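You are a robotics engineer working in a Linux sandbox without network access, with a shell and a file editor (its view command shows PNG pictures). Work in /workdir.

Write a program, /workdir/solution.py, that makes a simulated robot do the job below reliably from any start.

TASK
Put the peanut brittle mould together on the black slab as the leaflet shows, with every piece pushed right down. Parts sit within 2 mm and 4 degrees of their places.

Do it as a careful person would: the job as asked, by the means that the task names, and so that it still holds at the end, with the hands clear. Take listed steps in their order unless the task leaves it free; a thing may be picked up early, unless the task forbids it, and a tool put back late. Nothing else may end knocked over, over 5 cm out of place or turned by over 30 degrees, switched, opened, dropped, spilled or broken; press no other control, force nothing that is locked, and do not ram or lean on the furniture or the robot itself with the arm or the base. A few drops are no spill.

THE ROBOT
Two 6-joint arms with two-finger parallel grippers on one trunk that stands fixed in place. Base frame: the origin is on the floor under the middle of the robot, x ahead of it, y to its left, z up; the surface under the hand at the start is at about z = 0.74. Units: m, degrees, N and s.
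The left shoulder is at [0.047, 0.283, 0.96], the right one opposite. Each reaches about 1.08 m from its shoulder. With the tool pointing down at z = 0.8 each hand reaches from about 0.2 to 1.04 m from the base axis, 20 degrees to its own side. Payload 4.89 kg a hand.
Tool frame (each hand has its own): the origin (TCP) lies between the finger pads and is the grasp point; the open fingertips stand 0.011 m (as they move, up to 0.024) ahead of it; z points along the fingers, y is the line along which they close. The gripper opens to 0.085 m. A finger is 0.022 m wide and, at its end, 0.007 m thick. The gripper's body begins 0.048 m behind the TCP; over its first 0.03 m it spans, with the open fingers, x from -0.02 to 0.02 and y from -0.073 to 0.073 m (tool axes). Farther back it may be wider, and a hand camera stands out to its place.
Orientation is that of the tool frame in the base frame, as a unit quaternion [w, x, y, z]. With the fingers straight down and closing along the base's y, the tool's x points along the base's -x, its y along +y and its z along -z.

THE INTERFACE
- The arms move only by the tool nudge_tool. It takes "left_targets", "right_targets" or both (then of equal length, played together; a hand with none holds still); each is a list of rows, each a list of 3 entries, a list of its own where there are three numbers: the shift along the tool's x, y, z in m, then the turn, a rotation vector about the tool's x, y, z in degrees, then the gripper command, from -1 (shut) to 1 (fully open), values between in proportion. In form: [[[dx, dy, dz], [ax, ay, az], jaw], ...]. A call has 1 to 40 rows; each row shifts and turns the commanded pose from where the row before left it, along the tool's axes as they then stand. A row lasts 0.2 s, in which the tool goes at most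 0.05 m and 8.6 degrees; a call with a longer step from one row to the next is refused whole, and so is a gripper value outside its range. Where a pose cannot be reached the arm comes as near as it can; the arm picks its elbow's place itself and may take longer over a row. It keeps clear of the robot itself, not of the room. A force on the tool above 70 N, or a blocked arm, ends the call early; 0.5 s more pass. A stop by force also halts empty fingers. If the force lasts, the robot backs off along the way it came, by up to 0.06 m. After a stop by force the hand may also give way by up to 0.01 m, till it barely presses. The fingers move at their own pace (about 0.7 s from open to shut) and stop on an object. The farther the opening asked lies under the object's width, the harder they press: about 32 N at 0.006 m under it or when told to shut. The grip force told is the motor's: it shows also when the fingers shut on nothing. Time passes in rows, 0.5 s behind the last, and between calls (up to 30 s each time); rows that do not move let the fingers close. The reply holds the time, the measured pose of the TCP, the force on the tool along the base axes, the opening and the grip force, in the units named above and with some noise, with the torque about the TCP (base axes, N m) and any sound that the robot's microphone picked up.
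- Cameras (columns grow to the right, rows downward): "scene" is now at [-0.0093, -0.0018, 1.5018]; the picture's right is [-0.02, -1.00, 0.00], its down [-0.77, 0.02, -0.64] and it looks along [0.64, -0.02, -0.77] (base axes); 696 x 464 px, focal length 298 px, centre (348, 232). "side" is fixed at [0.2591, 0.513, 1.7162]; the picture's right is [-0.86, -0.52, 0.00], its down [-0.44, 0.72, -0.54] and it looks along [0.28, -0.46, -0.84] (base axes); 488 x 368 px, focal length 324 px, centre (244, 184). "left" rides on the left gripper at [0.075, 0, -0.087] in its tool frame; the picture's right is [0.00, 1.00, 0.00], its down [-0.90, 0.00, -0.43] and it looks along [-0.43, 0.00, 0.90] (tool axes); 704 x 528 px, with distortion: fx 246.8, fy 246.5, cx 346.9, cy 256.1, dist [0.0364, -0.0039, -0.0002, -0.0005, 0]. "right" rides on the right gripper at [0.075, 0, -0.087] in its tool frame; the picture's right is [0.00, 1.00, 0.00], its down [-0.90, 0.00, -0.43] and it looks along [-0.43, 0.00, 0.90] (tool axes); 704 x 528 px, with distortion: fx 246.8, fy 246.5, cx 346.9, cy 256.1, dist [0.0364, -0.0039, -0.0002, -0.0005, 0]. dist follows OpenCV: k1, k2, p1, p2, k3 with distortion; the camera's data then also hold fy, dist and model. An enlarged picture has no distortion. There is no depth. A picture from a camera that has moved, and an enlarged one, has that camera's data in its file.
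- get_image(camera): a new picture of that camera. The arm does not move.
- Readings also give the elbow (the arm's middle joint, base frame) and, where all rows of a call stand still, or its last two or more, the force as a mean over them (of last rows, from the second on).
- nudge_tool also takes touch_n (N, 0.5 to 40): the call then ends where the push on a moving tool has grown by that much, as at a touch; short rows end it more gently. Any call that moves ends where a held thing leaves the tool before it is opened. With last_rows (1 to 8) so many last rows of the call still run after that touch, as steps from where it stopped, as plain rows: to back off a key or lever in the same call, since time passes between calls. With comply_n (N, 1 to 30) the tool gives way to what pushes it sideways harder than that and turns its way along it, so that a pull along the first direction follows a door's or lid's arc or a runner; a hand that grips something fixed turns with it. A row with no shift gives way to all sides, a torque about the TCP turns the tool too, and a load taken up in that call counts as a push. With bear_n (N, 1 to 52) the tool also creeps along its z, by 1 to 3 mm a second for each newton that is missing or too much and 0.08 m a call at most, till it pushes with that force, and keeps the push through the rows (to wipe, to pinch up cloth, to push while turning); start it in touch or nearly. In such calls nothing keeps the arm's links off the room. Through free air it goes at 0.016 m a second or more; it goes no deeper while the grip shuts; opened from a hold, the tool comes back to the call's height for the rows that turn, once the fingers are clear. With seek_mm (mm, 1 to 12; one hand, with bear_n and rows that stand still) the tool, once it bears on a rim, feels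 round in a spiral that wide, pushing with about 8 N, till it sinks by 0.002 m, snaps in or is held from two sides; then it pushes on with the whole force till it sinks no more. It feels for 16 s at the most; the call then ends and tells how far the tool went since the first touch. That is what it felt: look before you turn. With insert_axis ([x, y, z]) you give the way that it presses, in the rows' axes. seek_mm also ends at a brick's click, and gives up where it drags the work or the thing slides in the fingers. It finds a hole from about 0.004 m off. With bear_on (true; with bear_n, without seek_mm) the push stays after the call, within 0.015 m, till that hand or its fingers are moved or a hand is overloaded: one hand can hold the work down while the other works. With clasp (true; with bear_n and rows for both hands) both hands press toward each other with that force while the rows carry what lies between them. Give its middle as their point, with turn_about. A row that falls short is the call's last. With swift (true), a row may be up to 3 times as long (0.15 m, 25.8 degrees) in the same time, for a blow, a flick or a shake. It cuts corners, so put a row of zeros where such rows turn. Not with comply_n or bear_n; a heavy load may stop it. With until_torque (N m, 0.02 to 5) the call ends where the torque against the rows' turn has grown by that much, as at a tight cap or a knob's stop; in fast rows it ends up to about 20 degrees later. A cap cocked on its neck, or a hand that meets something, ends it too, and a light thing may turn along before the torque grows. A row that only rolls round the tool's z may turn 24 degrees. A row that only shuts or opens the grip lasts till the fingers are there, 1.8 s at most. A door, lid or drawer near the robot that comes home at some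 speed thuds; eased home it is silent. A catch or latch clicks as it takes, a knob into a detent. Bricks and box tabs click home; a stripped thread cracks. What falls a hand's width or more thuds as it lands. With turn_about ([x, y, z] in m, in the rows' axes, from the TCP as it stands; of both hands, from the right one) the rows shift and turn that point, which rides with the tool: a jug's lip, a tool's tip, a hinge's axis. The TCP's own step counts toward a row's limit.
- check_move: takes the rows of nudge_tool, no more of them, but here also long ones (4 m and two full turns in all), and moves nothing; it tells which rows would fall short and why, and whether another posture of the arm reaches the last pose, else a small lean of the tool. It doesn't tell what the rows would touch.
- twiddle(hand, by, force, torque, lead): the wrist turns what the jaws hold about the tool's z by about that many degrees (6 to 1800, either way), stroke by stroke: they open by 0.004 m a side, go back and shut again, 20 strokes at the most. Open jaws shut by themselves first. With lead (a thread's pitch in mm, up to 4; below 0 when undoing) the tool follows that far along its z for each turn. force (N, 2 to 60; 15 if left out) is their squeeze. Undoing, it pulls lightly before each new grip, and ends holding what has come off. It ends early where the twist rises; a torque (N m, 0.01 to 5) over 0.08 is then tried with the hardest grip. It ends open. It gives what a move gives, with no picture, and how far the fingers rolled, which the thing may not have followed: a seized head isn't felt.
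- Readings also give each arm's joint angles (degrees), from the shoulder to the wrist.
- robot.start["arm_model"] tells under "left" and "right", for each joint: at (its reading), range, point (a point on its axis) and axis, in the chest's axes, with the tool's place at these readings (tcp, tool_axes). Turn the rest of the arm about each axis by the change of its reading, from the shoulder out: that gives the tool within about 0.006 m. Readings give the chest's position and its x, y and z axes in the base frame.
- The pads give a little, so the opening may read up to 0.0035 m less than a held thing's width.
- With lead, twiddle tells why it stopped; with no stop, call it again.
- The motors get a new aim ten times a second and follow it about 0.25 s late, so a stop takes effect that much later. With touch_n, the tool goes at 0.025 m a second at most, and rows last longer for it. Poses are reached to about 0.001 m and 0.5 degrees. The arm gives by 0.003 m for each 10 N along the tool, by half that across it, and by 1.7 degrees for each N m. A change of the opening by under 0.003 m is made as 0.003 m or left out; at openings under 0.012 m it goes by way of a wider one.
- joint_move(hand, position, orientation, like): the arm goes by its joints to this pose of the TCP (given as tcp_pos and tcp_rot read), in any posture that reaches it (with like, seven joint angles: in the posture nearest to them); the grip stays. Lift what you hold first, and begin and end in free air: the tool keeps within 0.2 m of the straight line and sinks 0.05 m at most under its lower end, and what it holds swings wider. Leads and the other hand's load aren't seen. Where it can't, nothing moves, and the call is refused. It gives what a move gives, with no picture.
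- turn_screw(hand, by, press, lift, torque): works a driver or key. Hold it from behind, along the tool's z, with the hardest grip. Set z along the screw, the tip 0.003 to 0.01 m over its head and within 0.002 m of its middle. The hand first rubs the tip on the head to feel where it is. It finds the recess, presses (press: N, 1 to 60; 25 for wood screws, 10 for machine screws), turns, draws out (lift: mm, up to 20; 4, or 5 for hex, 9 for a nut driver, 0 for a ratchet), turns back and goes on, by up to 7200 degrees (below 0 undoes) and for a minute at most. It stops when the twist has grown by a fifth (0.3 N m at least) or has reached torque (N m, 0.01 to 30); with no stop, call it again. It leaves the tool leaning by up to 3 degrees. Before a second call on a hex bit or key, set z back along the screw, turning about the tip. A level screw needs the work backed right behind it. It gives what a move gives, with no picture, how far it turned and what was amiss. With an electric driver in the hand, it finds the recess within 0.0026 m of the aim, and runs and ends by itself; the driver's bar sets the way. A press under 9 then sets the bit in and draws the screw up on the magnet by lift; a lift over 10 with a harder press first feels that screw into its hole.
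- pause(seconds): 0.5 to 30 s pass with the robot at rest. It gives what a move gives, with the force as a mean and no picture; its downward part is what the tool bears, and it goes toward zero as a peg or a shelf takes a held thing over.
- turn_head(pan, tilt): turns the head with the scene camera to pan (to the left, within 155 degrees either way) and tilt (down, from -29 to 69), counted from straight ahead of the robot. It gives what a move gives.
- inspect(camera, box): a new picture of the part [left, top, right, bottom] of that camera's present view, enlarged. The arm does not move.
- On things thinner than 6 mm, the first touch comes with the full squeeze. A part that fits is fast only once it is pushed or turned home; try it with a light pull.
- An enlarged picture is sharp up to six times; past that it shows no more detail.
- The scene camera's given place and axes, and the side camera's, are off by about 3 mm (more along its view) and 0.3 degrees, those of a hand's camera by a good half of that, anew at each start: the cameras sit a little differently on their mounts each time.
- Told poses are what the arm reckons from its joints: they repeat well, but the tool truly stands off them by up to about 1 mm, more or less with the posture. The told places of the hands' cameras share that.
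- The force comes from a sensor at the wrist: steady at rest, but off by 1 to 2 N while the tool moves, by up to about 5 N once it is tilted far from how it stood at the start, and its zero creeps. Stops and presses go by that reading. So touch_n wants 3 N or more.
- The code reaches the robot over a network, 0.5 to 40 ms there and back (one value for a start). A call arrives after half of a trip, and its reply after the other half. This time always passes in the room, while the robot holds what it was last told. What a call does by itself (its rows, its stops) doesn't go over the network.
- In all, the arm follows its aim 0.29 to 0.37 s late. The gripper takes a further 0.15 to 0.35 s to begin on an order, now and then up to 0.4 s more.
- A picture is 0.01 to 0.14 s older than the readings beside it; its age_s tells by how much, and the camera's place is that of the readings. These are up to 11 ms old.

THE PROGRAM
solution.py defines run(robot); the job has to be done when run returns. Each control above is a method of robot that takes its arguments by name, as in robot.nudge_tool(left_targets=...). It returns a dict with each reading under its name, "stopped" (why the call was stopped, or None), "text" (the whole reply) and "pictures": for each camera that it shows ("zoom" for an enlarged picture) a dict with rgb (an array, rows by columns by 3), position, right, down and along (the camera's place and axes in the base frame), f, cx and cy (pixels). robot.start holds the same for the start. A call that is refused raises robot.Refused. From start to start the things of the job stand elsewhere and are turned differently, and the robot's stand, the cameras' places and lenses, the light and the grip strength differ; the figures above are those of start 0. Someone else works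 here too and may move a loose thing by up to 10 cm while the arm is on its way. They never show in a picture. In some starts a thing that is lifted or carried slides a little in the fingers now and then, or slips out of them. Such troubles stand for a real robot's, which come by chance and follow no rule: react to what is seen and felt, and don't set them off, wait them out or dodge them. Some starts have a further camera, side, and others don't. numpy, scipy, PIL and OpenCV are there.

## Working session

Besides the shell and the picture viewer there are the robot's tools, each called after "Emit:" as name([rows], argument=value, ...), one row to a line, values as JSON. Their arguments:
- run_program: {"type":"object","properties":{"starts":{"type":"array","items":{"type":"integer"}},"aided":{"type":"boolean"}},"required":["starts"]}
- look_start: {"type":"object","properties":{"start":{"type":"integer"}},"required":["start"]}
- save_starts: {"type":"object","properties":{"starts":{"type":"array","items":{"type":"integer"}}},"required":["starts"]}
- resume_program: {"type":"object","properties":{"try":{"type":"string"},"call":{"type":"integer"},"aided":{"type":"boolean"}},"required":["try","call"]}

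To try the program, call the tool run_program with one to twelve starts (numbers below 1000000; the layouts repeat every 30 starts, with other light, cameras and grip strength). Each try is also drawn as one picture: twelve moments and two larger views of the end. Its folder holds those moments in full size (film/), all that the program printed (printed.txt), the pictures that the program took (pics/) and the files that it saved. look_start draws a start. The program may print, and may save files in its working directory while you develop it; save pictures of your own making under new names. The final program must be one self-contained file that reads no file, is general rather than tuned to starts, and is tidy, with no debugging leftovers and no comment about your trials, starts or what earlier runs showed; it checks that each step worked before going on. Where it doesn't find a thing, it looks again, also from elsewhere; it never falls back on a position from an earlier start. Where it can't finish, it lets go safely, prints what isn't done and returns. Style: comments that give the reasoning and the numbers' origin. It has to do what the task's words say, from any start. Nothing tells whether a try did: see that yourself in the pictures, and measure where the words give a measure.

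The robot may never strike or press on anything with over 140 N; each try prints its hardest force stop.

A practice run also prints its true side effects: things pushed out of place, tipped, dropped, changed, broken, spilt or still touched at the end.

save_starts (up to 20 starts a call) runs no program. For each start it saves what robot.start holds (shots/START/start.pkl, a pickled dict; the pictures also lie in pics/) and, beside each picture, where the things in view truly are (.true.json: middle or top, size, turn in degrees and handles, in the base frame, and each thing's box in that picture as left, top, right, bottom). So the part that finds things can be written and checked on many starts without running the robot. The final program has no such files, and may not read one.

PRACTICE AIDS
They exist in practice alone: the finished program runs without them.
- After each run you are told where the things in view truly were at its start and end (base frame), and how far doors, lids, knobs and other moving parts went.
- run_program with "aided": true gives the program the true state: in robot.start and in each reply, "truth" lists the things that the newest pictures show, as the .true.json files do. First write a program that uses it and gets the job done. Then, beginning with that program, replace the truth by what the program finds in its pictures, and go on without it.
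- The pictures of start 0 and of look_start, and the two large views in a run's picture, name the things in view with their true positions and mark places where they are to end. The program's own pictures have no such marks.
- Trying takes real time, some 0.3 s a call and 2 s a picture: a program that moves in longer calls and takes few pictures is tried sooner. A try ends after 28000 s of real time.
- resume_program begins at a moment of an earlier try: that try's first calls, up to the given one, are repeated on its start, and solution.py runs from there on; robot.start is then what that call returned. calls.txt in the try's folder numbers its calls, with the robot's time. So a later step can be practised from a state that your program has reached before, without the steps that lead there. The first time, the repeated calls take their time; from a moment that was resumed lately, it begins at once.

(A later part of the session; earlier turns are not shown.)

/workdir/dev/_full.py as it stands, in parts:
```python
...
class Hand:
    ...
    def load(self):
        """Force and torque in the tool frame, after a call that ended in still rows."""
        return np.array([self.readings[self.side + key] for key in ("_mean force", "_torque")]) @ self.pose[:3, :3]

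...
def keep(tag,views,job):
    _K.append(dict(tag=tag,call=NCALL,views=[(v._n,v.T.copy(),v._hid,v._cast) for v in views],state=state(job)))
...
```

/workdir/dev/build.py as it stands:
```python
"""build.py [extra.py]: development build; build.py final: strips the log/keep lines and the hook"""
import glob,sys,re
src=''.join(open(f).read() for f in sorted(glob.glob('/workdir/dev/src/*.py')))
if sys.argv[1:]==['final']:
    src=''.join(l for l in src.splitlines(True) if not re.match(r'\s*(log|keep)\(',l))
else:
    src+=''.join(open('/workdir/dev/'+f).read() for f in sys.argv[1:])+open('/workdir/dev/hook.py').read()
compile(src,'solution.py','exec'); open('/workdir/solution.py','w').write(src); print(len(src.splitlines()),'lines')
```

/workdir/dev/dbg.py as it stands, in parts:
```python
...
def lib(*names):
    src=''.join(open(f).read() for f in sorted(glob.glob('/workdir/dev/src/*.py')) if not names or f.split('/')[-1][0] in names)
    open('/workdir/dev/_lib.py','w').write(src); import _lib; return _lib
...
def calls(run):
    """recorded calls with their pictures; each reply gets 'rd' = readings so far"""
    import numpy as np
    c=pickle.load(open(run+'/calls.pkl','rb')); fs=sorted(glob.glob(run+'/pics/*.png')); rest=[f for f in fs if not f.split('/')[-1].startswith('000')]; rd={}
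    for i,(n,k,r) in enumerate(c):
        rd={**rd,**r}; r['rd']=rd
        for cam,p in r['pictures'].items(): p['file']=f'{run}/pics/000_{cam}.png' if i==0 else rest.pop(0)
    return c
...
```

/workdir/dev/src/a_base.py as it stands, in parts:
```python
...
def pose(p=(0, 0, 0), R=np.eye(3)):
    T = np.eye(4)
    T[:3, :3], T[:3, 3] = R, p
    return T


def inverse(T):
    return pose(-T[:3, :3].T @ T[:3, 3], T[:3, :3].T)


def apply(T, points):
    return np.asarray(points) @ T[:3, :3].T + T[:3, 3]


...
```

```bash
cd /workdir; ls runs | tail -12; tail -60 runs/049_start33/log.txt; cat dev/tr.py dev/t10.py dev/t15.py dev/multi.py dev/hook.py
```

```text
043_start33
043_start35
043_start36
043_start37
043_start44
044_start33
045_start33
046_start33
047_start33
048_start33
049_start33
050_start35
[38]    measure [38] long divider  [523.5 -16.5 740.7] yaw -164.24 pitch  0.47 roll  88.92 moved [ 3.9 -1.6  2.1] [0.74 0.64 0.95]
[40]    measure [40] long divider  [524.4 -16.8 741.2] yaw -164.23 pitch  0.51 roll  88.90 moved [-0.8  0.5 -0.5] [0.7  0.73 0.95]
[42]    touched, short by -3.3
[44]    shut 0.0275 [-0.002   0.0003  0.0279]
[45]    weight [ 0.1 -0.5  0.9]
[45] hand over right [0. 1. 0.] -0.011 yaws -157 15
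[49]    measure [49] long divider  [615.7 132.  840.6] yaw -165.71 pitch -0.45 roll  44.97 moved [-0.4 -0.1  0.7] [0.57 0.52 0.95]
[51]    measure [51] long divider  [615.4 132.1 840.6] yaw -165.73 pitch -0.50 roll  45.09 moved [ 0.2 -0.1  0. ] [0.6  0.57 0.93]
[54]    shut 0.0032 [-0.0339 -0.0001  0.019 ]
[59]    line up: arm [-0.67 -1.52 -1.55] [0.18 0.03 0.03] met 0.62
[59]       in hand [ 2.5  -0.4   0.26] [0.   0.02 0.02] [0.7  0.24]
[61]    landed [  0.3   5.2 -23.8] [-0.01 -0.28 -0.05] true [19, 48] 
[63] TROUBLE the long divider does not go in
[65]       STOP t 1131.2 stopped in row 19 (left hand): the force on the tool passed its limit at 87 N (the readings are from after the
[65] TROUBLE the left arm did not get there: stopped in row 19 (left hand): the force on the tool passed its limit at 87 N (the readings are from after the stop); the commanded pose is now the measured one
[67] TROUBLE the left arm did not get there: None
[69]       STOP t 1141.8 stopped in row 17 (left hand): the held thing left the tool; the commanded pose is now the measured one
[69] TROUBLE a long divider slipped out of the fingers
[78]    found long divider  [505.7 389.6 812.1] yaw  106.48 pitch -3.89 roll -16.49 3.6
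[78]    found long divider  [531.2 387.9 785.4] yaw  103.66 pitch -4.31 roll   1.15 3.3
[78] choose left long divider  [505.7 389.6 812.1] yaw  106.48 pitch -3.89 roll -16.49 cost 4.1 hold [27.  0. 19.] [ 0.  0. -1.] 0.019 False
[80]    measure [80] long divider  [506.2 387.1 812.7] yaw  106.45 pitch -4.01 roll -17.59 moved [-2.6  0.1  0.5] [0.72 0.35 0.95]
[82]    measure [82] long divider  [506.4 387.6 812.7] yaw  106.48 pitch -4.16 roll -18.35 moved [ 0.5 -0.3 -0.1] [0.73 0.47 0.95]
[85]    shut 0.0032 [-0.027   0.001   0.0186]
[86]    weight [ 1.7 -2.2  3.5]
[87] TROUBLE the long divider does not come free
[96]    found long divider  [507.9 383.9 808. ] yaw  -75.01 pitch  7.41 roll  19.43 4.0
[96]    found long divider  [530.4 387.2 782.5] yaw  -76.78 pitch  3.86 roll   0.04 3.6
[96] choose left long divider  [507.9 383.9 808. ] yaw  -75.01 pitch  7.41 roll  19.43 cost 9.3 hold [-20.   0.  19.] [ 0.  0. -1.] 0.019 False
[98]    measure [98] long divider  [507.6 384.5 808.4] yaw  -75.01 pitch  7.54 roll  19.18 moved [-0.6 -0.   0.5] [0.78 0.56 0.95]
[100]    measure [100] long divider  [507.4 384.3 808.2] yaw  -75.14 pitch  7.53 roll  19.60 moved [ 0.1 -0.2 -0.1] [0.76 0.52 0.95]
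[103]    shut 0.0029 [-0.02   -0.0006  0.0186]
[104]    weight [ 2.6 -0.7  4.4]
[105] TROUBLE the long divider does not come free
[114]    found long divider  [508.6 382.9 804.4] yaw  -74.41 pitch  6.75 roll  19.30 4.7
[114] choose left long divider  [508.6 382.9 804.4] yaw  -74.41 pitch  6.75 roll  19.30 cost 14.3 hold [-35.   0.  19.] [ 0.  0. -1.] 0.019 False
[116]    measure [116] long divider  [508.  383.3 804.9] yaw  -74.44 pitch  6.74 roll  19.30 moved [-0.4 -0.3  0.7] [0.78 0.54 0.95]
[118]    measure [118] long divider  [507.9 383.  805. ] yaw  -74.51 pitch  6.72 roll  19.31 moved [ 0.3 -0.1  0.1] [0.75 0.58 0.95]
[121]    shut 0.0029 [-0.0346 -0.0003  0.0184]
[122]    weight [ 2.  -2.   3.1]
[123] TROUBLE the long divider does not come free
[138]    found long divider  [530.5 386.6 782.2] yaw  103.07 pitch -3.03 roll  -1.35 5.1
[138]    found long divider  [503.5 380.9 803.1] yaw  106.88 pitch -6.45 roll   1.69 4.8
[138] choose left long divider  [530.5 386.6 782.2] yaw  103.07 pitch -3.03 roll  -1.35 cost 3.8 hold [27.  0. 19.] [ 0.  0. -1.] 0.019 False
[140]    measure [140] long divider  [529.7 387.1 782.6] yaw  103.13 pitch -2.65 roll  -0.94 moved [0.6 0.6 0.5] [0.71 0.52 0.95]
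[142]    measure [142] long divider  [530.1 386.5 782.7] yaw  103.09 pitch -2.52 roll  -1.23 moved [-0.6 -0.3  0. ] [0.71 0.53 0.95]
[144]    touched, short by 8.7
[144] TROUBLE the fingers met something on their way down
[153]    found long divider  [505.7 382.2 801.7] yaw  107.19 pitch -6.24 roll -21.55 4.2
[153]    found long divider  [532.3 386.9 782.7] yaw  103.03 pitch -1.91 roll -14.16 3.8
[153] choose left long divider  [505.7 382.2 801.7] yaw  107.19 pitch -6.24 roll -21.55 cost 19.2 hold [27.  0. 19.] [ 0.  0. -1.] 0.019 False
[155]    measure [155] long divider  [505.5 382.4 801.5] yaw  107.15 pitch -6.28 roll -21.37 moved [ 0.3  0.2 -0.1] [0.76 0.59 0.95]
[157]    measure [157] long divider  [505.3 382.4 801.8] yaw  107.09 pitch -6.35 roll -21.47 moved [0.  0.  0.3] [0.76 0.56 0.95]
[160]    shut 0.0029 [-0.0276 -0.0003  0.0187]
[161]    weight [ 0.  -0.5  1.3]
[163]    line up: arm [-0.69  0.33 -0.05] [ 0.01  0.02 -0.  ] met 0.0
[163]       in hand [0.5  0.25 0.02] [ 0.  -0.   0.2] [0.57 0.13]
[163] TROUBLE the long divider or its seat does not show as it should
[168] TROUBLE the table does not feel free where it looked so
[172] real 518 cpu 59 sim 1366.4
"""tr.py RUN a b : truth of the mould per call (aided runs)"""
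import pickle,sys,numpy as np
c=pickle.load(open('/workdir/runs/%s/calls.pkl'%sys.argv[1],'rb')); last=None
slab=next(t for _,_,r in c for t in r.get('truth',[]) if t['name']=='stone slab'); s=np.array(slab['centre'])
for i in range(int(sys.argv[2]),min(int(sys.argv[3])+1,len(c))):
    n,k,r=c[i]; out=[]
    for t in r.get('truth',[]):
        d=np.array(t['centre'])-s
        if t['name'].split()[-1] in('rail','wall','divider') and abs(d[0])<.12 and abs(d[1])<.17:
            out.append('%s(%d,%d) t%d %d-%d|'%(t['name'][0],round(d[0]*1e3),round(d[1]*1e3),t['tilt'],*[round(z*1e3)-758 for z in t['foot_top_z']]))
    out=' '.join(sorted(out))
    if out!=last: print(i,n,r.get('time_s'),out)
    last=out
from dbg import *; L=lib(); from _lib import *
run,side,a,b=sys.argv[1:5]
c=pickle.load(open(f'/workdir/runs/{run}/calls.pkl','rb'))
for i in range(int(a),int(b)+1):
    n,k,r=c[i]
    if side+'_tcp_pos' not in r: print(i,n); continue
    w,x,y,z=r[side+'_tcp_rot']; R=Rotation.from_quat((x,y,z,w)).as_matrix()
    print(i,r['time_s'],len(k.get(side+'_targets',[])),k.get('touch_n'),(np.array(r[side+'_tcp_pos'])*1000).round(1),'F',(R.T@r[side+'_wrist_force']).round(1),'T',(R.T@r[side+'_torque']).round(2),r[side+'_finger_gap'],r[side+'_grasp_force'],(r['stopped'] or '')[:150],[l for l in r['text'].splitlines() if 'sound' in l or 'heard' in l])
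"""t15.py RUN CALL.. : line-up pictures with the in-hand model before and after the fit"""
from dbg import *; L=lib(); from _lib import *
import builtins; L.log=lambda *a,**k:None
ims=[]
for run,call in zip(sys.argv[1::2],sys.argv[2::2]):
    for tag,make,st,n in kept(L,'/workdir/runs/'+run):
        if tag=='line_up' and n==int(call):
            v,=make(); h=[h for h in st['hands'].values() if h['held']][0]
            p=body(L,h['held']); p.T=h['pose']@h['grip']; print(h['grip'].round(3))
            ims.append(overlay(L,v,[p],mask=False))
            slide(p,[v],6*MM); T=p.T; print((inverse(h['pose']@h['grip'])@p.T)[:3,3]/MM)
            fit([(p,(2,0.7,1.5,0.05,0.3,0.3))],[v],reach=1.5*MM); ims.append(overlay(L,v,[p],mask=False))
save(ims,2)
"""multi.py COUNT RUN:CALL.. : build a program that resumes any of these snapshots and stops after COUNT more pieces"""
import sys,pickle,base64,zlib,subprocess
S={}
for a in sys.argv[2:]:
    run,n=a.split(':'); run='/workdir/runs/'+run; n=int(n); rd={}
    for _,_,r in pickle.load(open(run+'/calls.pkl','rb'))[:n+1]: rd={**rd,**r}
    S[(round(rd['left_tcp_pos'][1],2),round(rd['right_tcp_pos'][0],2),round(rd['time_s']))]=pickle.load(open(run+'/snap.pkl','rb'))[n]
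open('/workdir/dev/x_state.py','w').write('''
import base64,zlib,pickle
STATES=pickle.loads(zlib.decompress(base64.b64decode(%r)))
class Enough(Exception): pass
def run(robot):
    ts=robot.start.get('time_s') or float(open('now.txt').read()) if 0 else robot.start.get('time_s')
    if ts is None: robot.start.update(robot.pause(seconds=0.5)); ts=robot.start['time_s']
    job=restore(STATES[min(STATES,key=lambda k:abs(k[2]-ts))],robot); job.readings.update(robot.start)
    n=len(job.seated); install=Job.install
    def limited(s,seat):
        if len(s.seated)>=n+%s: raise Enough
        install(s,seat)
    Job.install=limited
    try: trouble=job.assemble()
    except Enough: trouble='enough'
    job.withdraw(); print(trouble)
'''%(base64.b64encode(zlib.compress(pickle.dumps(S))),sys.argv[1]))
print(list(S)); subprocess.run(['python3','/workdir/dev/build.py','x_state.py'])


# ---- development hook: records every reply, logs to a file
import pickle as _pk, time as _tm, builtins as _bi, traceback as _tb
_run=run
def log(*a,end='\n'):
    with open('log.txt','a') as f: _bi.print('[%d]'%NCALL,*a,file=f,end=end)
def show(b):
    R=b.T[:3,:3]
    return '%-13s %s yaw %7.2f pitch %5.2f roll %6.2f'%(b.shape.name,(b.centre*1000).round(1),heading(R[:,0]),np.degrees(np.arcsin(R[2,0])),np.degrees(np.arctan2(R[2,1],R[2,2])))
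_K=[]
def state(job):
    d=lambda b:(b.shape.name,b.T.copy())
    return dict(slab=d(job.slab),boards=[d(b) for b in job.boards.values()],leaflet=job.leaflet,loose=[d(b) for b in job.loose],seated={SEATS.index(k):d(b) for k,b in job.seated.items()},room=job.room,
        hands={h.side:dict(correction=h.correction,y_limit=h.chain.y_limit,opening=h.opening,held=h.held and d(h.held),grip=h.grip,pose=h.pose) for h in job.hands})
def keep(tag,views,job):
    _K.append(dict(tag=tag,call=NCALL,views=[(v._n,v.T.copy(),v._hid,v._cast) for v in views],state=state(job)))
_vi=View.__init__
def _vinit(s,picture,correction=np.eye(4),hidden_by=(),cast=1.0):
    _vi(s,picture,correction,hidden_by,cast); s._n=NCALL; s._hid=list(hidden_by); s._cast=cast
View.__init__=_vinit
class _Rec:
    def __init__(s,r): s._r=r; s.start=r.start; s.Refused=r.Refused; s.calls=[('start',{},s._strip(r.start))]; s.t=0
    def _strip(s,d):
        d=dict(d); d['pictures']={k:{a:b for a,b in v.items() if a!='rgb'} for k,v in d.get('pictures',{}).items()}; return d
    def __getattr__(s,n):
        def f(**k):
            snapshot(); r=getattr(s._r,n)(**k); s.calls.append((n,k,s._strip(r))); s.t=r.get('time_s',s.t)
            global NCALL; NCALL=len(s.calls)-1
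            if r.get('stopped') and 'as much as was asked' not in r['stopped']: log('      STOP t',s.t,r['stopped'][:110])
            return r
        return f
NCALL=0
def run(robot):
    rec=_Rec(robot); t=_tm.time(); c=_tm.process_time()
    try: _run(rec)
    except Exception: log(_tb.format_exc()); raise
    finally:
        _pk.dump(rec.calls,open('calls.pkl','wb')); _pk.dump(_K,open('keep.pkl','wb')); _pk.dump(_SNAP,open('snap.pkl','wb')); log('real',round(_tm.time()-t),'cpu',round(_tm.process_time()-c),'sim',rec.t)

# ---- snapshots of the job, one before each call, for resuming
import io as _io
_NAMED=lambda:{**{('shape',s.name):s for s in (RAIL,WALL,LONG,SHORT,SLAB,RAIL_BOARD,DIVIDER_BOARD)},**{('seat',i):s for i,s in enumerate(SEATS)}}
_JOB=[];_SNAP={}
_wi=Workplace.__init__
def _winit(s,robot): _wi(s,robot); _JOB[:]=[s]
Workplace.__init__=_winit
def snapshot():
    if not _JOB: return
    j=_JOB[0]; ids={id(v):k for k,v in _NAMED().items()}
    class P(_pk.Pickler):
        def persistent_id(s,o):
            if id(o) in ids: return ids[id(o)]
            if o is j.robot: return ('robot',)
            if isinstance(o,type) and o.__name__ in('Body','Hand','Chain','Job','Workplace'): return ('class',o.__name__)
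            if isinstance(o,np.ndarray) and o.ndim==3 and o.dtype==np.uint8: return ('rgb',o.shape)
    f=_io.BytesIO(); P(f).dump(j); _SNAP[NCALL]=f.getvalue()
def restore(data,robot):
    named=_NAMED()
    class U(_pk.Unpickler):
        def persistent_load(s,k): return robot if k[0]=='robot' else globals()[k[1]] if k[0]=='class' else np.zeros(k[1],np.uint8) if k[0]=='rgb' else named[k]
    j=U(_io.BytesIO(data)).load(); _JOB[:]=[j]
    for h in j.hands:
        if not hasattr(h.chain,'y_limit'): h.chain.y_limit=h.y_limit+0.008
    return j

# ---- truth after each look at the mould (aided runs)
_cm=Workplace.check_mould
def _check(s,views):
    out=_cm(s,views); T=s.robot.calls[-1][2].get('truth')
    slab=[t for t in T or [] if t['name']=='stone slab']
    if slab:
        F=inverse(pose(slab[0]['centre'],s.slab.T[:3,:3])); txt=[]
        for t in T:
            p=apply(F,t['centre'])
            if t['name'].split()[-1] in('rail','wall','divider') and abs(p[0])<.17 and abs(p[1])<.12:
                seat=min((k for k in SEATS if k.shape.name in t['name']),key=lambda k:np.linalg.norm(k.T[:2,3]-p[:2]))
                d=(p[:2]-seat.T[:2,3])/MM
                txt.append((SEATS.index(seat),'%s%d(%.0f %.0f %.0f t%s)'%(seat.shape.name[0],SEATS.index(seat),*d,t['centre'][2]*1000-772,t['tilt'])))
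        log('   TRUE',slab[0]['centre'][:2],*[x for _,x in sorted(txt)])
    return out
Workplace.check_mould=_check

# ---- true height of the held piece and of the neighbours that are off (aided runs)
def true_held(job,hand):
    T=job.robot.calls[-1][2].get('truth')
    if not T or not hand.held: return ''
    F=inverse(job.slab.T); t=min((t for t in T if t['name'].endswith(hand.held.shape.name)),key=lambda t:np.linalg.norm(np.array(t['centre'])-hand.pose[:3,3]),default=None)
    if t is None: return ''
    z=lambda t:[round(z*1000)-758 for z in t['foot_top_z']]
    return 'true %s %s'%(z(t),''.join('%s%d:%d '%(o['name'][0],o['tilt']%180,z(o)[1]) for o in T if o is not t and o['name'].split()[-1] in('rail','wall') and np.abs(apply(F,o['centre'])[:2]).max()<.12 and (z(o)[1]>29 or (o['name'][0]=='g' and 1<o['tilt']%180<179))))
```

```bash
cd /workdir; cat dev/src/c_vision.py
```

```text
# --------------------------------------------------------------------------------------- vision

def camera_pose(picture):
    left, _, right = np.linalg.svd(np.column_stack([picture[k] for k in ("right", "down", "along")]))
    return pose(picture["position"], left @ right)


class View:
    """A picture without distortion, with its camera's pose and its edge pixels."""

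    def __init__(self, picture, correction=np.eye(4), hidden_by=(), cast=1.0):
        self.T = camera_pose(picture) @ correction
        self.f, self.middle = picture["f"], np.array([picture["cx"], picture["cy"]]) - 0.5
        rgb = (np.asarray(picture["rgb"]) / cast).astype(np.float32)
        self.size = np.array(rgb.shape[1::-1])
        self.rgb = cv2.GaussianBlur(rgb, (0, 0), 1.0)
        self.free = np.zeros(rgb.shape[:2], np.uint8)
        self.free[3:-3, 3:-3] = 1
        for T, half in hidden_by:
            uv, depth = self.project(apply(T, CORNERS * (half + MM)))
            if (depth > 0.01).sum() > 2:
                cv2.fillConvexPoly(self.free, cv2.convexHull(uv[depth > 0.01].round().astype(np.int32)), 0)
        self.find_edge_pixels()

    @property
    def eye(self):
        return self.T[:3, 3]

    def project(self, points):
        local = (points - self.eye) @ self.T[:3, :3]
        return self.middle + self.f * local[..., :2] / np.maximum(local[..., 2:], 1e-3), local[..., 2]

    def rays(self, uv):
        return unit(np.concatenate([(uv - self.middle) / self.f, np.ones_like(uv[..., :1])], -1)) @ self.T[:3, :3].T

    def at(self, image, uv):
        column, row = np.moveaxis(np.clip(np.rint(uv), 0, self.size - 1).astype(np.intp), -1, 0)
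        return image[row, column]

    def find_edge_pixels(self):
        # Logarithms make an edge's strength independent of the light; hue counts more than
        # brightness since wood on wood differs mostly in hue and shadows mostly in brightness.
        r, g, b = cv2.split(np.log(self.rgb + 20))
        self.tint = cv2.GaussianBlur(np.dstack([r - g, g - b]), (0, 0), 0.7)
        channels = (r + g + b) / 3, 1.2 * self.tint[..., 0], 0.7 * self.tint[..., 1]
        gx, gy = (np.array([cv2.Scharr(c, -1, i, 1 - i) / 32 for c in channels]) for i in (1, 0))
        xx, xy, yy = (gx * gx).sum(0), (gx * gy).sum(0), (gy * gy).sum(0)
        angle = np.arctan2(2 * xy, xx - yy) / 2
        slope = np.sqrt((xx + yy + np.hypot(xx - yy, 2 * xy)) / 2)
        nx, ny = np.cos(angle), np.sin(angle)
        v, u = np.indices(slope.shape, np.float32)
        ahead, behind = (cv2.remap(slope, u + s * nx, v + s * ny, cv2.INTER_LINEAR) for s in (1, -1))
        floor = max(2.5 * np.median(slope), 0.008)  # most pixels hold nothing but grain
        ridge = (slope > floor) & (slope >= ahead) & (slope > behind) & (self.free > 0)
        ridge[0, 0] = True
        offset = (ahead - behind)[ridge] / (2 * (2 * slope - ahead - behind)[ridge] + 1e-9)
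        self.edge_normal = np.column_stack([nx[ridge], ny[ridge]])
        self.edge_at = np.column_stack([u[ridge], v[ridge]]) + self.edge_normal * offset[:, None]
        self.edge_strength = slope[ridge] ** 2 / (slope[ridge] ** 2 + 0.032 ** 2)  # wood grain: 0.015
        _, labels = cv2.distanceTransformWithLabels((~ridge).astype(np.uint8), cv2.DIST_L2, 5,
                                                    labelType=cv2.DIST_LABEL_PIXEL)
        self.nearest_edge = labels - 1

    def locate(self, points, directions):
        """Pixel, picture normal and pixels per metre of edge points."""
        uv, depth = self.project(points)
        run = self.project(points + directions * MM)[0] - uv
        return uv, unit(run[..., ::-1] * (1, -1) + 1e-9), self.f / np.maximum(depth, 1e-3)

    def edge_near(self, uv, normal):
        """The nearest edge pixel: its offset along the normal, and how well it suits that edge."""
        index = self.at(self.nearest_edge, uv)
        to = self.edge_at[index] - uv
        offset = (to * normal).sum(-1)
        aside = (to * to).sum(-1) - offset ** 2
        agreement = (self.edge_normal[index] * normal).sum(-1) ** 2
        return offset, self.edge_strength[index] * agreement ** 6 * (aside < 2.5)

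    def response(self, uv, normal, slack):
        """From 0 to 1: whether the picture has an edge here, within `slack` pixels."""
        offset, suits = self.edge_near(uv, normal)
        return suits * np.exp(-0.5 * (offset / slack) ** 2)

    def overhead(self, z, centre, half, cell):
        """The level plane at z seen from above: colours, where they are valid, and the places."""
        axes = [np.arange(c - h, c + h, cell) for c, h in zip(centre, half)]
        places = np.stack(np.broadcast_arrays(axes[0][None], axes[1][:, None], z), -1)
        uv = self.project(places)[0].astype(np.float32)
        return cv2.remap(self.rgb, uv, None, cv2.INTER_LINEAR), self.at(self.free, uv) > 0, places


def hidden(points, eye, bodies):
    """Which points have a body between them and the eye."""
    result = np.zeros(len(points), bool)
    for body in (body for body in bodies if body.shape.boxes):
        start, ends = apply(inverse(body.T), eye), apply(inverse(body.T), points)
        centres, halves = (np.array(v) for v in zip(*[(T[:3, 3], half) for T, half in body.shape.boxes]))
        low, high = centres - halves, centres + halves
        # Shrunk a little, so that a body doesn't hide the edges that it merely touches.
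        inset = 0.2 * MM + body.shape.rounding
        low[:, 1:] += inset
        high[:, 1:] -= inset
        low[:, 0] += inset
        high[:, 0] -= inset

        def crosses(low, high, ends):
            a, b = ((side[:, None] - start) / (ends - start + 1e-12) for side in (low, high))
            enter, leave = np.minimum(a, b).max(-1), np.maximum(a, b).min(-1)
            return ((enter < leave) & (enter < 1) & (leave > 0)).any(0)

        near = np.flatnonzero(crosses(low.min(0)[None], high.max(0)[None], ends))
        result[near] |= crosses(low, high, ends[near])
    return result


def visible_edges(body, view, others=(), anywhere=False):
    """The body's edge points that the view should show, in its own frame, and their directions."""
    point, direction, a, b = np.moveaxis(body.shape.edges, 1, 0)
    sight = unit(apply(inverse(body.T), view.eye) - point)
    facing_a, facing_b = (sight * a).sum(1) > 0, (sight * b).sum(1) > 0
    keep = (facing_a | facing_b) & (np.abs((sight * direction).sum(1)) < 0.9)
    if body.shape.rounding:  # a rounded edge is sharp only in outline, where the ray grazes it
        keep &= facing_a != facing_b
        out = unit(np.cross(sight, direction))
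        out *= np.sign((out * (a + b)).sum(1))[:, None]
        point = point + body.shape.rounding * (out - a - b)
    world = apply(body.T, point)
    keep &= anywhere | (view.at(view.free, view.project(world)[0]) > 0)
    keep[keep] = ~hidden(world[keep], view.eye, [body, *(o for o in others if o is not body)])
    return point[keep], direction[keep]


# How far things may be off in a fit: mm along, then degrees about, their own axes.
FIXED = (0.001,) * 6
ON_TABLE = (10, 10, 0.01, 0.001, 0.001, 3)
GUESSED = (3, 2, 2, 6, 1.5, 1.5)
SURVEYED = (3, 2, 2, 0.5, 1, 1.5)
SEATED = (0.7, 0.7, 0.01, 0.01, 0.01, 0.3)  # heights are felt far better than they are seen
UNMOVED = (0.1, 0.1, 0.001, 0.001, 0.001, 0.05)
ARM_ERROR = (1, 1, 1, 0.12, 0.12, 0.12)


def fit(bodies, views, others=(), reach=3 * MM, cameras=()):
    """Move bodies (and cameras) till their edges lie on the pictures' edges.

    bodies are (body, sigma) pairs and cameras (view, sigma) pairs, with sigmas as above.
    Each model point is drawn to all edge pixels within reach, ever more to the nearest.
    Returns the correction found for each camera.
    """
    movers, sigmas = zip(*bodies, *cameras)
    sigma = np.concatenate([np.r_[np.array(s[:3]) * MM, np.radians(s[3:])] for s in sigmas])
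    first = [thing.T for thing in movers]
    state = np.zeros(len(sigma))
    scene = [*others, *(body for body, _ in bodies if body not in others)]
    widths = np.geomspace(reach / 2, 0.1 * MM, 7)
    for stage, width in enumerate(widths):
        if stage % 3 == 0:
            seen = [(i, view, *visible_edges(body, view, scene))
                    for i, (body, _) in enumerate(bodies) for view in views]
        terms = []
        for i, view, point, direction in seen:
            if not len(point):
                continue
            T = bodies[i][0].T
            world = apply(T, point)
            uv, normal, scale = view.locate(world, direction @ T[:3, :3].T)
            blur = np.hypot(width * scale, 0.6)
            steps = 1.5 * np.arange(-int(blur.max() * 1.7) - 1, int(blur.max() * 1.7) + 2)
            offset, suits = view.edge_near(uv[:, None] + steps[:, None] * normal[:, None], normal[:, None])
            # How the pixel moves along the normal as the point moves: `pull`, in the base frame.
            pull = np.column_stack([normal, -((uv - view.middle) * normal).sum(1) / view.f])
            pull = scale[:, None] * pull @ view.T[:3, :3].T
            J = np.zeros((len(point), len(sigma)))
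            blocks = [(i, T, 1)] + [(k, view.T, -1) for k, thing in enumerate(movers) if thing is view]
            for k, frame, sign in blocks:
                J[:, 6 * k:6 * k + 3] = sign * pull @ frame[:3, :3]
                J[:, 6 * k + 3:6 * k + 6] = sign * np.cross(world - frame[:3, 3], pull) @ frame[:3, :3]
            terms.append((J, offset + steps, suits * (np.abs(offset) <= 0.75), blur, 0.4 * MM * scale + 0.4))
        step = np.zeros(len(sigma))
        for _ in range(5):
            H, g = np.diag(sigma ** -2.0), -state / sigma ** 2
            for J, offset, suits, blur, noise in terms:
                share = suits * np.exp(-0.5 * ((offset - (J @ step)[:, None]) / blur[:, None]) ** 2)
                share /= (share.sum(1, keepdims=True) + 0.15) * noise[:, None] ** 2
                H += J.T @ (J * share.sum(1)[:, None])
                g += J.T @ (share * offset).sum(1)
            step = np.linalg.solve(H, g)
        state += step
        changes = [pose(s[:3], turn(np.degrees(s[3:]))) for s in state.reshape(-1, 6)]
        for thing, T, change in zip(movers, first, changes):
            thing.T = T @ change
    return changes[len(bodies):]


def edge_responses(body, views, others=()):
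    """How well each visible edge point is met, and whether its edge runs across the body."""
    responses, across = [np.zeros(0)], [np.zeros(0, bool)]
    for view in views:
        point, direction = visible_edges(body, view, others)
        uv, normal, scale = view.locate(apply(body.T, point), direction @ body.T[:3, :3].T)
        responses.append(view.response(uv, normal, np.hypot(0.35 * MM * scale, 0.7)))
        across.append(np.abs(direction[:, 0]) < 0.9)
    return np.concatenate(responses), np.concatenate(across)


def support(body, views, others=()):
    """The mean edge response along the body and across it."""
    response, across = edge_responses(body, views, others)
    return tuple(response[part].sum() / (part.sum() + 3) for part in (~across, across))


def blackness(rgb, valid):
    """Much darker than the table, which fills most of the picture, and not brown."""
    r, g, _ = np.moveaxis(np.log((rgb + 5) / np.median(rgb[valid] + 5, axis=0)), -1, 0)
    return np.clip((-g - 0.25) / 0.25, 0, 1) * np.clip((0.3 - (r - g)) / 0.1, 0, 1)


def yellowness(rgb, valid):
    """Pale wood has far less blue than green, unlike table, slab and paper."""
    tint = np.log((rgb[..., 1] + 5) / (rgb[..., 2] + 5))
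    return np.clip((tint - np.median(tint[valid]) - 0.08) / 0.15, 0, 1)


def find_plate(view, shape, likeness, centre, half):
    """Find the slab or a board as the rectangle that is alike inside and unlike around it."""
    cell = 4 * MM
    rgb, valid, places = view.overhead(TABLE_Z + 2 * shape.half[2], centre, half, cell)
    image = np.where(valid, likeness(rgb, valid), 0.3).astype(np.float32)
    grid = np.moveaxis(np.mgrid[-52:53, -52:53][::-1] * cell, 0, -1)
    best = (0, None)
    for yaw in range(-180, 0, 3):
        outside = (np.abs(grid @ turn(Z * yaw)[:2, :2]) - shape.half[:2]).max(-1)
        inner, rim, ring = outside < 0, (outside < 0) & (outside > -0.02), (outside > 0) & (outside < 0.02)
        kernel = (inner / inner.sum() + rim / rim.sum()) / 2 - ring / ring.sum()
        score = cv2.filter2D(image, -1, kernel.astype(np.float32), borderType=cv2.BORDER_CONSTANT)
        if score.max() > best[0]:
            spot = places[np.unravel_index(score.argmax(), score.shape)]
            best = (score.max(), Body(shape, pose(spot - shape.half[2] * Z, turn(Z * yaw))))
    return best[1] if best[0] > 0.4 else None


def free_table(view, start, axis, length, half_width):
    """The x or y at which the green table top ends, going from `start` along that base axis."""
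    cell, window = 2 * MM, 40
    way = np.eye(2)[axis]
    rgb, valid, places = view.overhead(TABLE_Z, start[:2] + way * length / 2,
                                       way * length / 2 + way[::-1] * half_width, cell)
    green, valid, places = (np.moveaxis(a, 1 - axis, 0) for a in (np.log(rgb + 5) @ (-0.7, 1, -0.3), valid, places))
    rows = np.flatnonzero(valid.sum(1) > 10)
    profile = np.array([np.median(green[row, valid[row]]) for row in rows])
    # The long windows pass over a piece that lies across the way, the short ones place the step.
    drops = [np.median(profile[max(i - window, 0):i]) - np.median(profile[i:i + window])
             + profile[i - 5:i].mean() - profile[i:i + 5].mean() for i in range(8, len(rows) - 15)]
    return places[rows[8 + np.argmax(drops)], 0, axis] if drops and max(drops) > 0.05 else None
```

```bash
cd /workdir/dev; python3 t10.py 049_start33 left 54 66; python3 tr.py 049_start33 54 66; python3 t15.py 049_start33 59; cat dbg.py | head -40; sed -n '/^def slide/,/^def square_up/p' src/d_find.py
```

```text
54 1101.1 1 None [579.1 136.8 853.6] F [ 1.8 -0.3  1.1] T [-0.11 -0.22  0.1 ] 0.0032 36.6  []
55 1102.3 0 None [579.1 136.9 853.4] F [1.2 0.1 0.9] T [ 0.01 -0.14  0.04] 0.0029 37.2  []
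56 1104.4 0 None [579.2 136.9 853.5] F [ 1.4 -0.1  0.4] T [ 0.   -0.18  0.05] 0.0029 37.2  []
57 1109.9 0 None [579.1 136.8 853.5] F [1.3 0.1 1.2] T [ 0.03 -0.16  0.05] 0.0029 37.3  []
58 1114.7 20 None [721.9 151.1 838.2] F [ 0.  -0.2  0.6] T [-0.06  0.    0.03] 0.0029 36.8  []
59 inspect
60 1117.1 9 6 [725.8 164.3 828.3] F [-2.  -0.2  0.9] T [-0.04 -0.05  0.04] 0.0032 37.3 stopped in row 9 (left hand): the force on the tool changed by as much as was asked; the commanded pose now lies on the row's line, as far along as th []
61 1121.4 18 9 [725.3 164.8 813.1] F [-1.   0.3 -0.4] T [-0.06  0.04  0.04] 0.0029 37.4  []
62 1123.7 8 None [725.6 164.  826.4] F [-3.9 -0.2  2.3] T [-0.07  0.17 -0.04] 0.0029 37.2  []
63 1124.9 3 5 [729.8 164.3 826.7] F [-3.4 -3.4  0.8] T [-0.12 -0.07  0.31] 0.0032 37.6  []
64 1126.0 2 None [730. 165. 846.] F [-2.2 -1.6  3.5] T [0.01 0.15 0.17] 0.0032 36.4  []
65 1131.2 19 None [431.4 451.1 853.8] F [-3.1 -3.3  4.5] T [-0.19 -0.15  2.48] 0.0344 41.6 stopped in row 19 (left hand): the force on the tool passed its limit at 87 N (the readings are from after the stop); the commanded pose is now the me []
66 1132.2 2 None [431.6 448.8 869.3] F [-3.1 -2.1 12.7] T [-0.38  0.35  2.5 ] 0.0331 41.6  []
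54 nudge_tool 1101.1 e(-9,108) t2 0-28| e(10,-107) t0 0-28| g(-72,-7) t0 0-28| g(73,7) t0 0-28| l(22,2) t0 0-28|
58 nudge_tool 1114.7 e(-9,108) t2 0-28| e(10,-107) t0 0-28| g(-72,-7) t0 0-28| g(73,7) t0 0-28| l(-18,-14) t5 31-80| l(22,2) t0 0-28|
60 nudge_tool 1117.1 e(-10,108) t2 0-28| e(10,-107) t1 0-28| g(-73,-6) t0 0-28| g(73,8) t0 0-28| l(-15,-1) t4 24-69| l(21,3) t0 0-28|
61 nudge_tool 1121.4 e(-10,108) t2 0-28| e(10,-107) t0 0-28| g(-72,-6) t0 0-28| g(73,8) t0 0-28| l(-15,-1) t0 19-48| l(21,3) t0 0-28|
62 nudge_tool 1123.7 e(-10,108) t2 0-30| e(10,-107) t1 0-30| g(-72,-6) t0 0-28| g(73,8) t1 0-28| l(-15,-2) t5 19-67| l(21,3) t1 1-29|
63 nudge_tool 1124.9 e(-10,108) t2 0-31| e(11,-107) t1 1-31| g(-72,-6) t0 0-28| g(73,8) t1 0-29| l(-12,-1) t5 20-67| l(21,3) t1 1-30|
64 nudge_tool 1126.0 e(-10,108) t4 2-37| e(12,-106) t4 16-51| g(-72,-7) t0 0-28| g(74,8) t5 0-46| l(-11,-1) t5 38-87| l(22,3) t5 3-47|
65 nudge_tool 1131.2 
[[-1.    -0.    -0.001 -0.034]
 [-0.     1.     0.    -0.   ]
 [ 0.001 -0.    -1.     0.019]
 [ 0.     0.     0.     1.   ]]
[2.47294245 0.         0.        ]
import pickle,glob,json,time,sys
from PIL import Image
sys.path.insert(0,'/workdir/dev')
from util import load
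def lib(*names):
    src=''.join(open(f).read() for f in sorted(glob.glob('/workdir/dev/src/*.py')) if not names or f.split('/')[-1][0] in names)
    open('/workdir/dev/_lib.py','w').write(src); import _lib; return _lib
def overlay(L,view,bodies,scale=1,others=None,mask=True):
    np,cv2=L.np,L.cv2
    im=view.rgb.clip(0,255).astype(np.uint8)
    im=cv2.resize(im,None,fx=scale,fy=scale,interpolation=cv2.INTER_CUBIC)
    if mask:
        cs,_=cv2.findContours(cv2.resize(view.free,None,fx=scale,fy=scale,interpolation=0),cv2.RETR_LIST,cv2.CHAIN_APPROX_SIMPLE); cv2.drawContours(im,cs,-1,(0,128,255),1)
    for b in bodies:
        p,d=L.visible_edges(b,view,bodies if others is None else others)
        uv,n,sc=view.locate(L.apply(b.T,p),d@b.T[:3,:3].T); r=view.response(uv,n,np.hypot(.35e-3*sc,.7))
        for q,k in zip((uv+.5)*scale-.5,r):
            x,y=int(round(q[0])),int(round(q[1])); im[max(y-(scale>1),0):y+1,max(x-(scale>1),0):x+1]=(0,255,0) if k>.35 else (255,0,255)
    return im
def save(ims,cols,path='/workdir/pics/m0.png'):
    import numpy as np
    h=max(i.shape[0] for i in ims); w=max(i.shape[1] for i in ims); W=np.zeros((h*((len(ims)+cols-1)//cols),w*cols,3),np.uint8)
    for k,i in enumerate(ims): W[k//cols*h:k//cols*h+i.shape[0],k%cols*w:k%cols*w+i.shape[1]]=i
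    Image.fromarray(W).save(path)
def calls(run):
    """recorded calls with their pictures; each reply gets 'rd' = readings so far"""
    import numpy as np
    c=pickle.load(open(run+'/calls.pkl','rb')); fs=sorted(glob.glob(run+'/pics/*.png')); rest=[f for f in fs if not f.split('/')[-1].startswith('000')]; rd={}
    for i,(n,k,r) in enumerate(c):
        rd={**rd,**r}; r['rd']=rd
        for cam,p in r['pictures'].items(): p['file']=f'{run}/pics/000_{cam}.png' if i==0 else rest.pop(0)
    return c
def pic(p):
    import numpy as np
    return {**p,'rgb':np.array(Image.open(p['file']).convert('RGB'))}
def show(L,b):
    R=b.T[:3,:3]; np=L.np
    return '%-13s %s yaw %7.2f pitch %5.2f roll %6.2f'%(b.shape.name,(b.centre*1000).round(1),L.heading(R[:,0]),np.degrees(np.arcsin(R[2,0])),np.degrees(np.arctan2(R[2,1],R[2,2])))
def kept(L,run):
    """[(tag, views, state)] as the program had them"""
def slide(body, views, reach):
    """Shift the body lengthwise, by up to `reach`, to where its edges are met best; tells how well."""
    steps = np.arange(0, reach, 2.2 / views[0].locate(body.centre, X)[2])  # about two pixels each
    shifts = np.r_[steps, -steps[1:]][:, None] * body.T[:3, 0]
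    score, count = -0.03 * np.linalg.norm(shifts, axis=1) / MM * (reach < 0.01), 0
    for view in views:
        point, direction = visible_edges(body, view, anywhere=True)
        some = (np.arange(len(point)) % 2 == 0) | (np.abs(direction[:, 0]) < 0.9)
        point, direction = apply(body.T, point[some]), direction[some] @ body.T[:3, :3].T
        count += len(point)
        normal, uv = view.locate(point, direction)[1], view.project(point + shifts[:, None])[0]
        score += ((view.response(uv, normal, 1.3) - 0.25) * (view.at(view.free, uv) > 0)).sum(1)
    body.T = shifted(body.T, shifts[score.argmax()])
    return score.max() / count


def slide_to_end(piece, view):
    """Shift a held piece lengthwise till its end under the camera is where the picture darkens most."""
    out = np.sign(apply(inverse(piece.T), view.eye)[0]) * piece.T[:3, 0]
    shifts = np.arange(-7, 7.1, 0.25)[:, None] * MM * out
    # A wooden end face is as bright as the top, so there the edge that seems farthest out counts.
    edges = piece.centre + piece.shape.half[0] * out + np.outer((1, -1)[:1 + piece.shape.wooden], piece.T[:3, 2] * HEIGHT / 2)
    edge = max(edges, key=lambda edge: unit(edge - view.eye) @ out)
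    # In red, wood stands out from the slab; in blue, steel from both.
    light = view.at(view.rgb, view.project(edge + shifts)[0])[:, 0 if piece.shape.wooden else 2]
    fall = light[:-4] - light[4:]
    if fall.max() > 0.15 * light[0]:
        piece.T = shifted(piece.T, shifts[2 + fall.argmax()])


def square_up(body):
```

View /workdir/pics/m0.png

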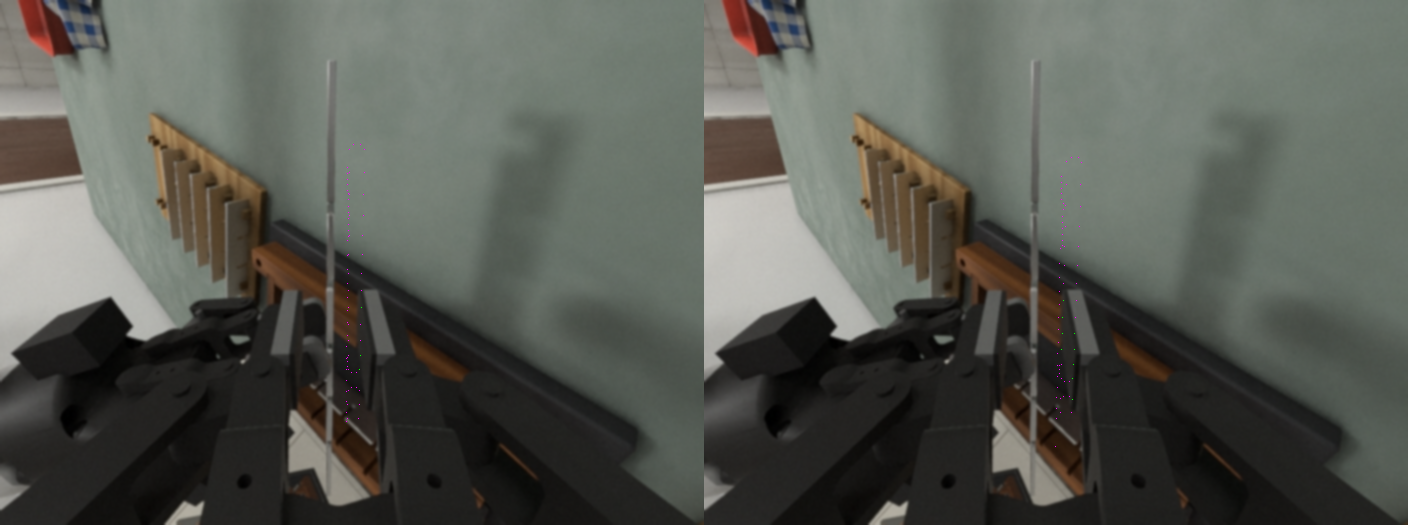

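```bash
cd /workdir/dev; cat > t22.py <<'E'
"""t22.py RUN side a b name: true pose of a piece in the tool frame"""
from dbg import *; L=lib(); from _lib import *
run,side,a,b,name=sys.argv[1:6]
c=pickle.load(open(f'/workdir/runs/{run}/calls.pkl','rb'))
for i in range(int(a),int(b)+1):
    n,k,r=c[i]
    if side+'_tcp_pos' not in r: continue
    w,x,y,z=r[side+'_tcp_rot']; T=pose(r[side+'_tcp_pos'],Rotation.from_quat((x,y,z,w)).as_matrix())
    t=min((t for t in r.get('truth',[]) if t['name'].endswith(name)),key=lambda t:np.linalg.norm(np.array(t['centre'])-T[:3,3]),default=None)
    if t: print(i,r['time_s'],(apply(inverse(T),t['centre'])*1000).round(1),'tilt',t['tilt'],'turn',t.get('turn'),t['foot_top_z'])
E
python3 t22.py 049_start33 left 49 62 "long divider"; ls ../runs/049_start33/pics | wc -l;  ls ../runs/049_start33/pics | head -30; sed -n 40,60p dbg.py
```

```text
50 1094.6 [-35.6   0.8  56.3] tilt 44 turn None [0.827, 0.852]
52 1095.5 [-36.4  -0.1  51.9] tilt 44 turn None [0.828, 0.852]
53 1099.6 [-36.2  -0.2  20.1] tilt 44 turn None [0.827, 0.852]
54 1101.1 [-36.4  -0.2  19.9] tilt 44 turn None [0.827, 0.852]
55 1102.3 [-36.3   0.3  20.6] tilt 45 turn None [0.827, 0.852]
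56 1104.4 [-36.2   0.4  20.6] tilt 45 turn None [0.827, 0.852]
57 1109.9 [-36.4   0.4  20.6] tilt 45 turn None [0.827, 0.851]
58 1114.7 [-35.4   0.6  24.2] tilt 5 turn None [0.789, 0.838]
60 1117.1 [-35.2  -0.1  24.6] tilt 4 turn None [0.782, 0.827]
61 1121.4 [-35.9   0.2  22.2] tilt 0 turn None [0.777, 0.806]
62 1123.7 [-36.3  -0.   25.2] tilt 5 turn None [0.777, 0.825]
90
487_zoom.json
487_zoom.png
489_zoom.json
489_zoom.png
491_zoom.json
491_zoom.png
502_zoom.json
502_zoom.png
504_zoom.json
504_zoom.png
506_zoom.json
506_zoom.png
509_zoom.json
509_zoom.png
511_zoom.json
511_zoom.png
520_zoom.json
520_zoom.png
522_zoom.json
522_zoom.png
524_zoom.json
524_zoom.png
526_zoom.json
526_zoom.png
528_zoom.json
528_zoom.png
538_zoom.json
538_zoom.png
540_zoom.json
540_zoom.png
    """[(tag, views, state)] as the program had them"""
    c=calls(run); out=[]
    for k in pickle.load(open(run+'/keep.pkl','rb')):
        def make(more=(),k=k):
            vs=[]
            for n,T,hid,*cast in k["views"]:
                p=pic(next(iter(c[n][2]['pictures'].values())))
                vs.append(L.View(p,L.inverse(L.camera_pose(p))@T,hid+list(more),*cast))
            return vs
        out.append((k['tag'],make,k['state'],k['call']))
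    return out
def body(L,d): return L.Body({s.name:s for s in (L.RAIL,L.WALL,L.LONG,L.SHORT,L.SLAB,L.RAIL_BOARD,L.DIVIDER_BOARD)}[d[0]],d[1].copy())
def truth(s):
    out={}
    for f in sorted(glob.glob(f'/workdir/shots/{s%30}/pics/*.true.json')):
        for t in json.load(open(f))['things']: out[(t['name'],tuple(t['centre']))]=t
    return list(out.values())
```

```bash
cd /workdir/dev; cat > t23.py <<'E'
"""true tilt and place of the held piece at each line-up"""
from dbg import *; L=lib(); from _lib import *
import re
for run in sorted(glob.glob('/workdir/runs/03[69]_*')+glob.glob('/workdir/runs/04[13]_*')):
    c=pickle.load(open(run+'/calls.pkl','rb')); out=[]
    for k in pickle.load(open(run+'/keep.pkl','rb')):
        if k['tag']!='line_up': continue
        h=[h for h in k['state']['hands'].values() if h['held']][0]; r=c[k['call']-1][2]
        t=min((t for t in r.get('truth',[]) if t['name'].endswith(h['held'][0])),key=lambda t:np.linalg.norm(np.array(t['centre'])-h['pose'][:3,3]),default=None)
        if t:
            d=(apply(inverse(h['pose']),t['centre'])-h['grip'][:3,3])*1000
            tilt=min(t['tilt'],180-t['tilt'])
            if tilt>1 or abs(d[0])>1.8 or abs(d[2])>2.5: out.append('%s@%d off%.0f t%d dx%.1f dz%.1f'%(h['held'][0][0],k['call'],h['grip'][0,3]*1000,tilt,d[0],d[2]))
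    print(run[-11:],' | '.join(out))
E
python3 t23.py
```

```text
036_start11 e@118 off0 t2 dx0.8 dz-1.6 | e@178 off-0 t24 dx1.0 dz2.9
/036_start2 e@436 off-0 t8 dx0.2 dz1.6
/036_start3 
/036_start4 
039_start11 r@46 off-0 t0 dx0.2 dz3.0 | e@199 off0 t2 dx2.1 dz-2.1 | l@320 off-27 t3 dx-0.4 dz0.8 | s@442 off-0 t0 dx-0.3 dz2.5
/039_start2 e@126 off0 t2 dx1.4 dz-1.3 | e@156 off5 t22 dx0.6 dz-23.4
/039_start3 l@247 off-27 t3 dx-3.1 dz1.7 | l@292 off-27 t1 dx-2.2 dz-0.8 | l@302 off-29 t49 dx-15.8 dz-44.0
/039_start4 
/039_start5 l@218 off-27 t4 dx0.3 dz2.4 | s@318 off-0 t1 dx0.0 dz11.7
/039_start6 
041_start10 l@224 off-27 t0 dx-2.3 dz0.2
041_start12 e@148 off-1 t0 dx-1.7 dz12.9 | l@369 off-27 t20 dx14.6 dz11.0
041_start13 l@210 off-27 t0 dx-1.9 dz-0.6
041_start14 
041_start15 l@250 off-27 t4 dx0.0 dz1.2 | l@279 off-27 t4 dx-0.0 dz1.1
041_start16 
041_start17 e@148 off1 t2 dx0.8 dz-2.0
041_start18 s@311 off0 t0 dx1.8 dz2.2
041_start19 
/041_start7 r@33 off1 t1 dx1.9 dz-0.8
/041_start8 e@84 off-0 t1 dx1.4 dz6.9 | s@323 off-1 t0 dx0.2 dz11.2
/041_start9 l@236 off-26 t4 dx-1.1 dz2.5
043_start30 
043_start31 e@228 off-0 t1 dx0.4 dz-2.9
043_start32 
043_start33 e@262 off1 t2 dx-0.0 dz-2.8 | l@384 off-27 t3 dx-0.9 dz2.9
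043_start35 
043_start36 r@116 off0 t0 dx1.2 dz3.8 | e@249 off0 t2 dx1.2 dz-1.4 | s@506 off0 t0 dx-1.0 dz2.8
043_start37 e@160 off1 t1 dx1.7 dz3.1 | e@238 off1 t0 dx0.8 dz2.8
043_start44 
```

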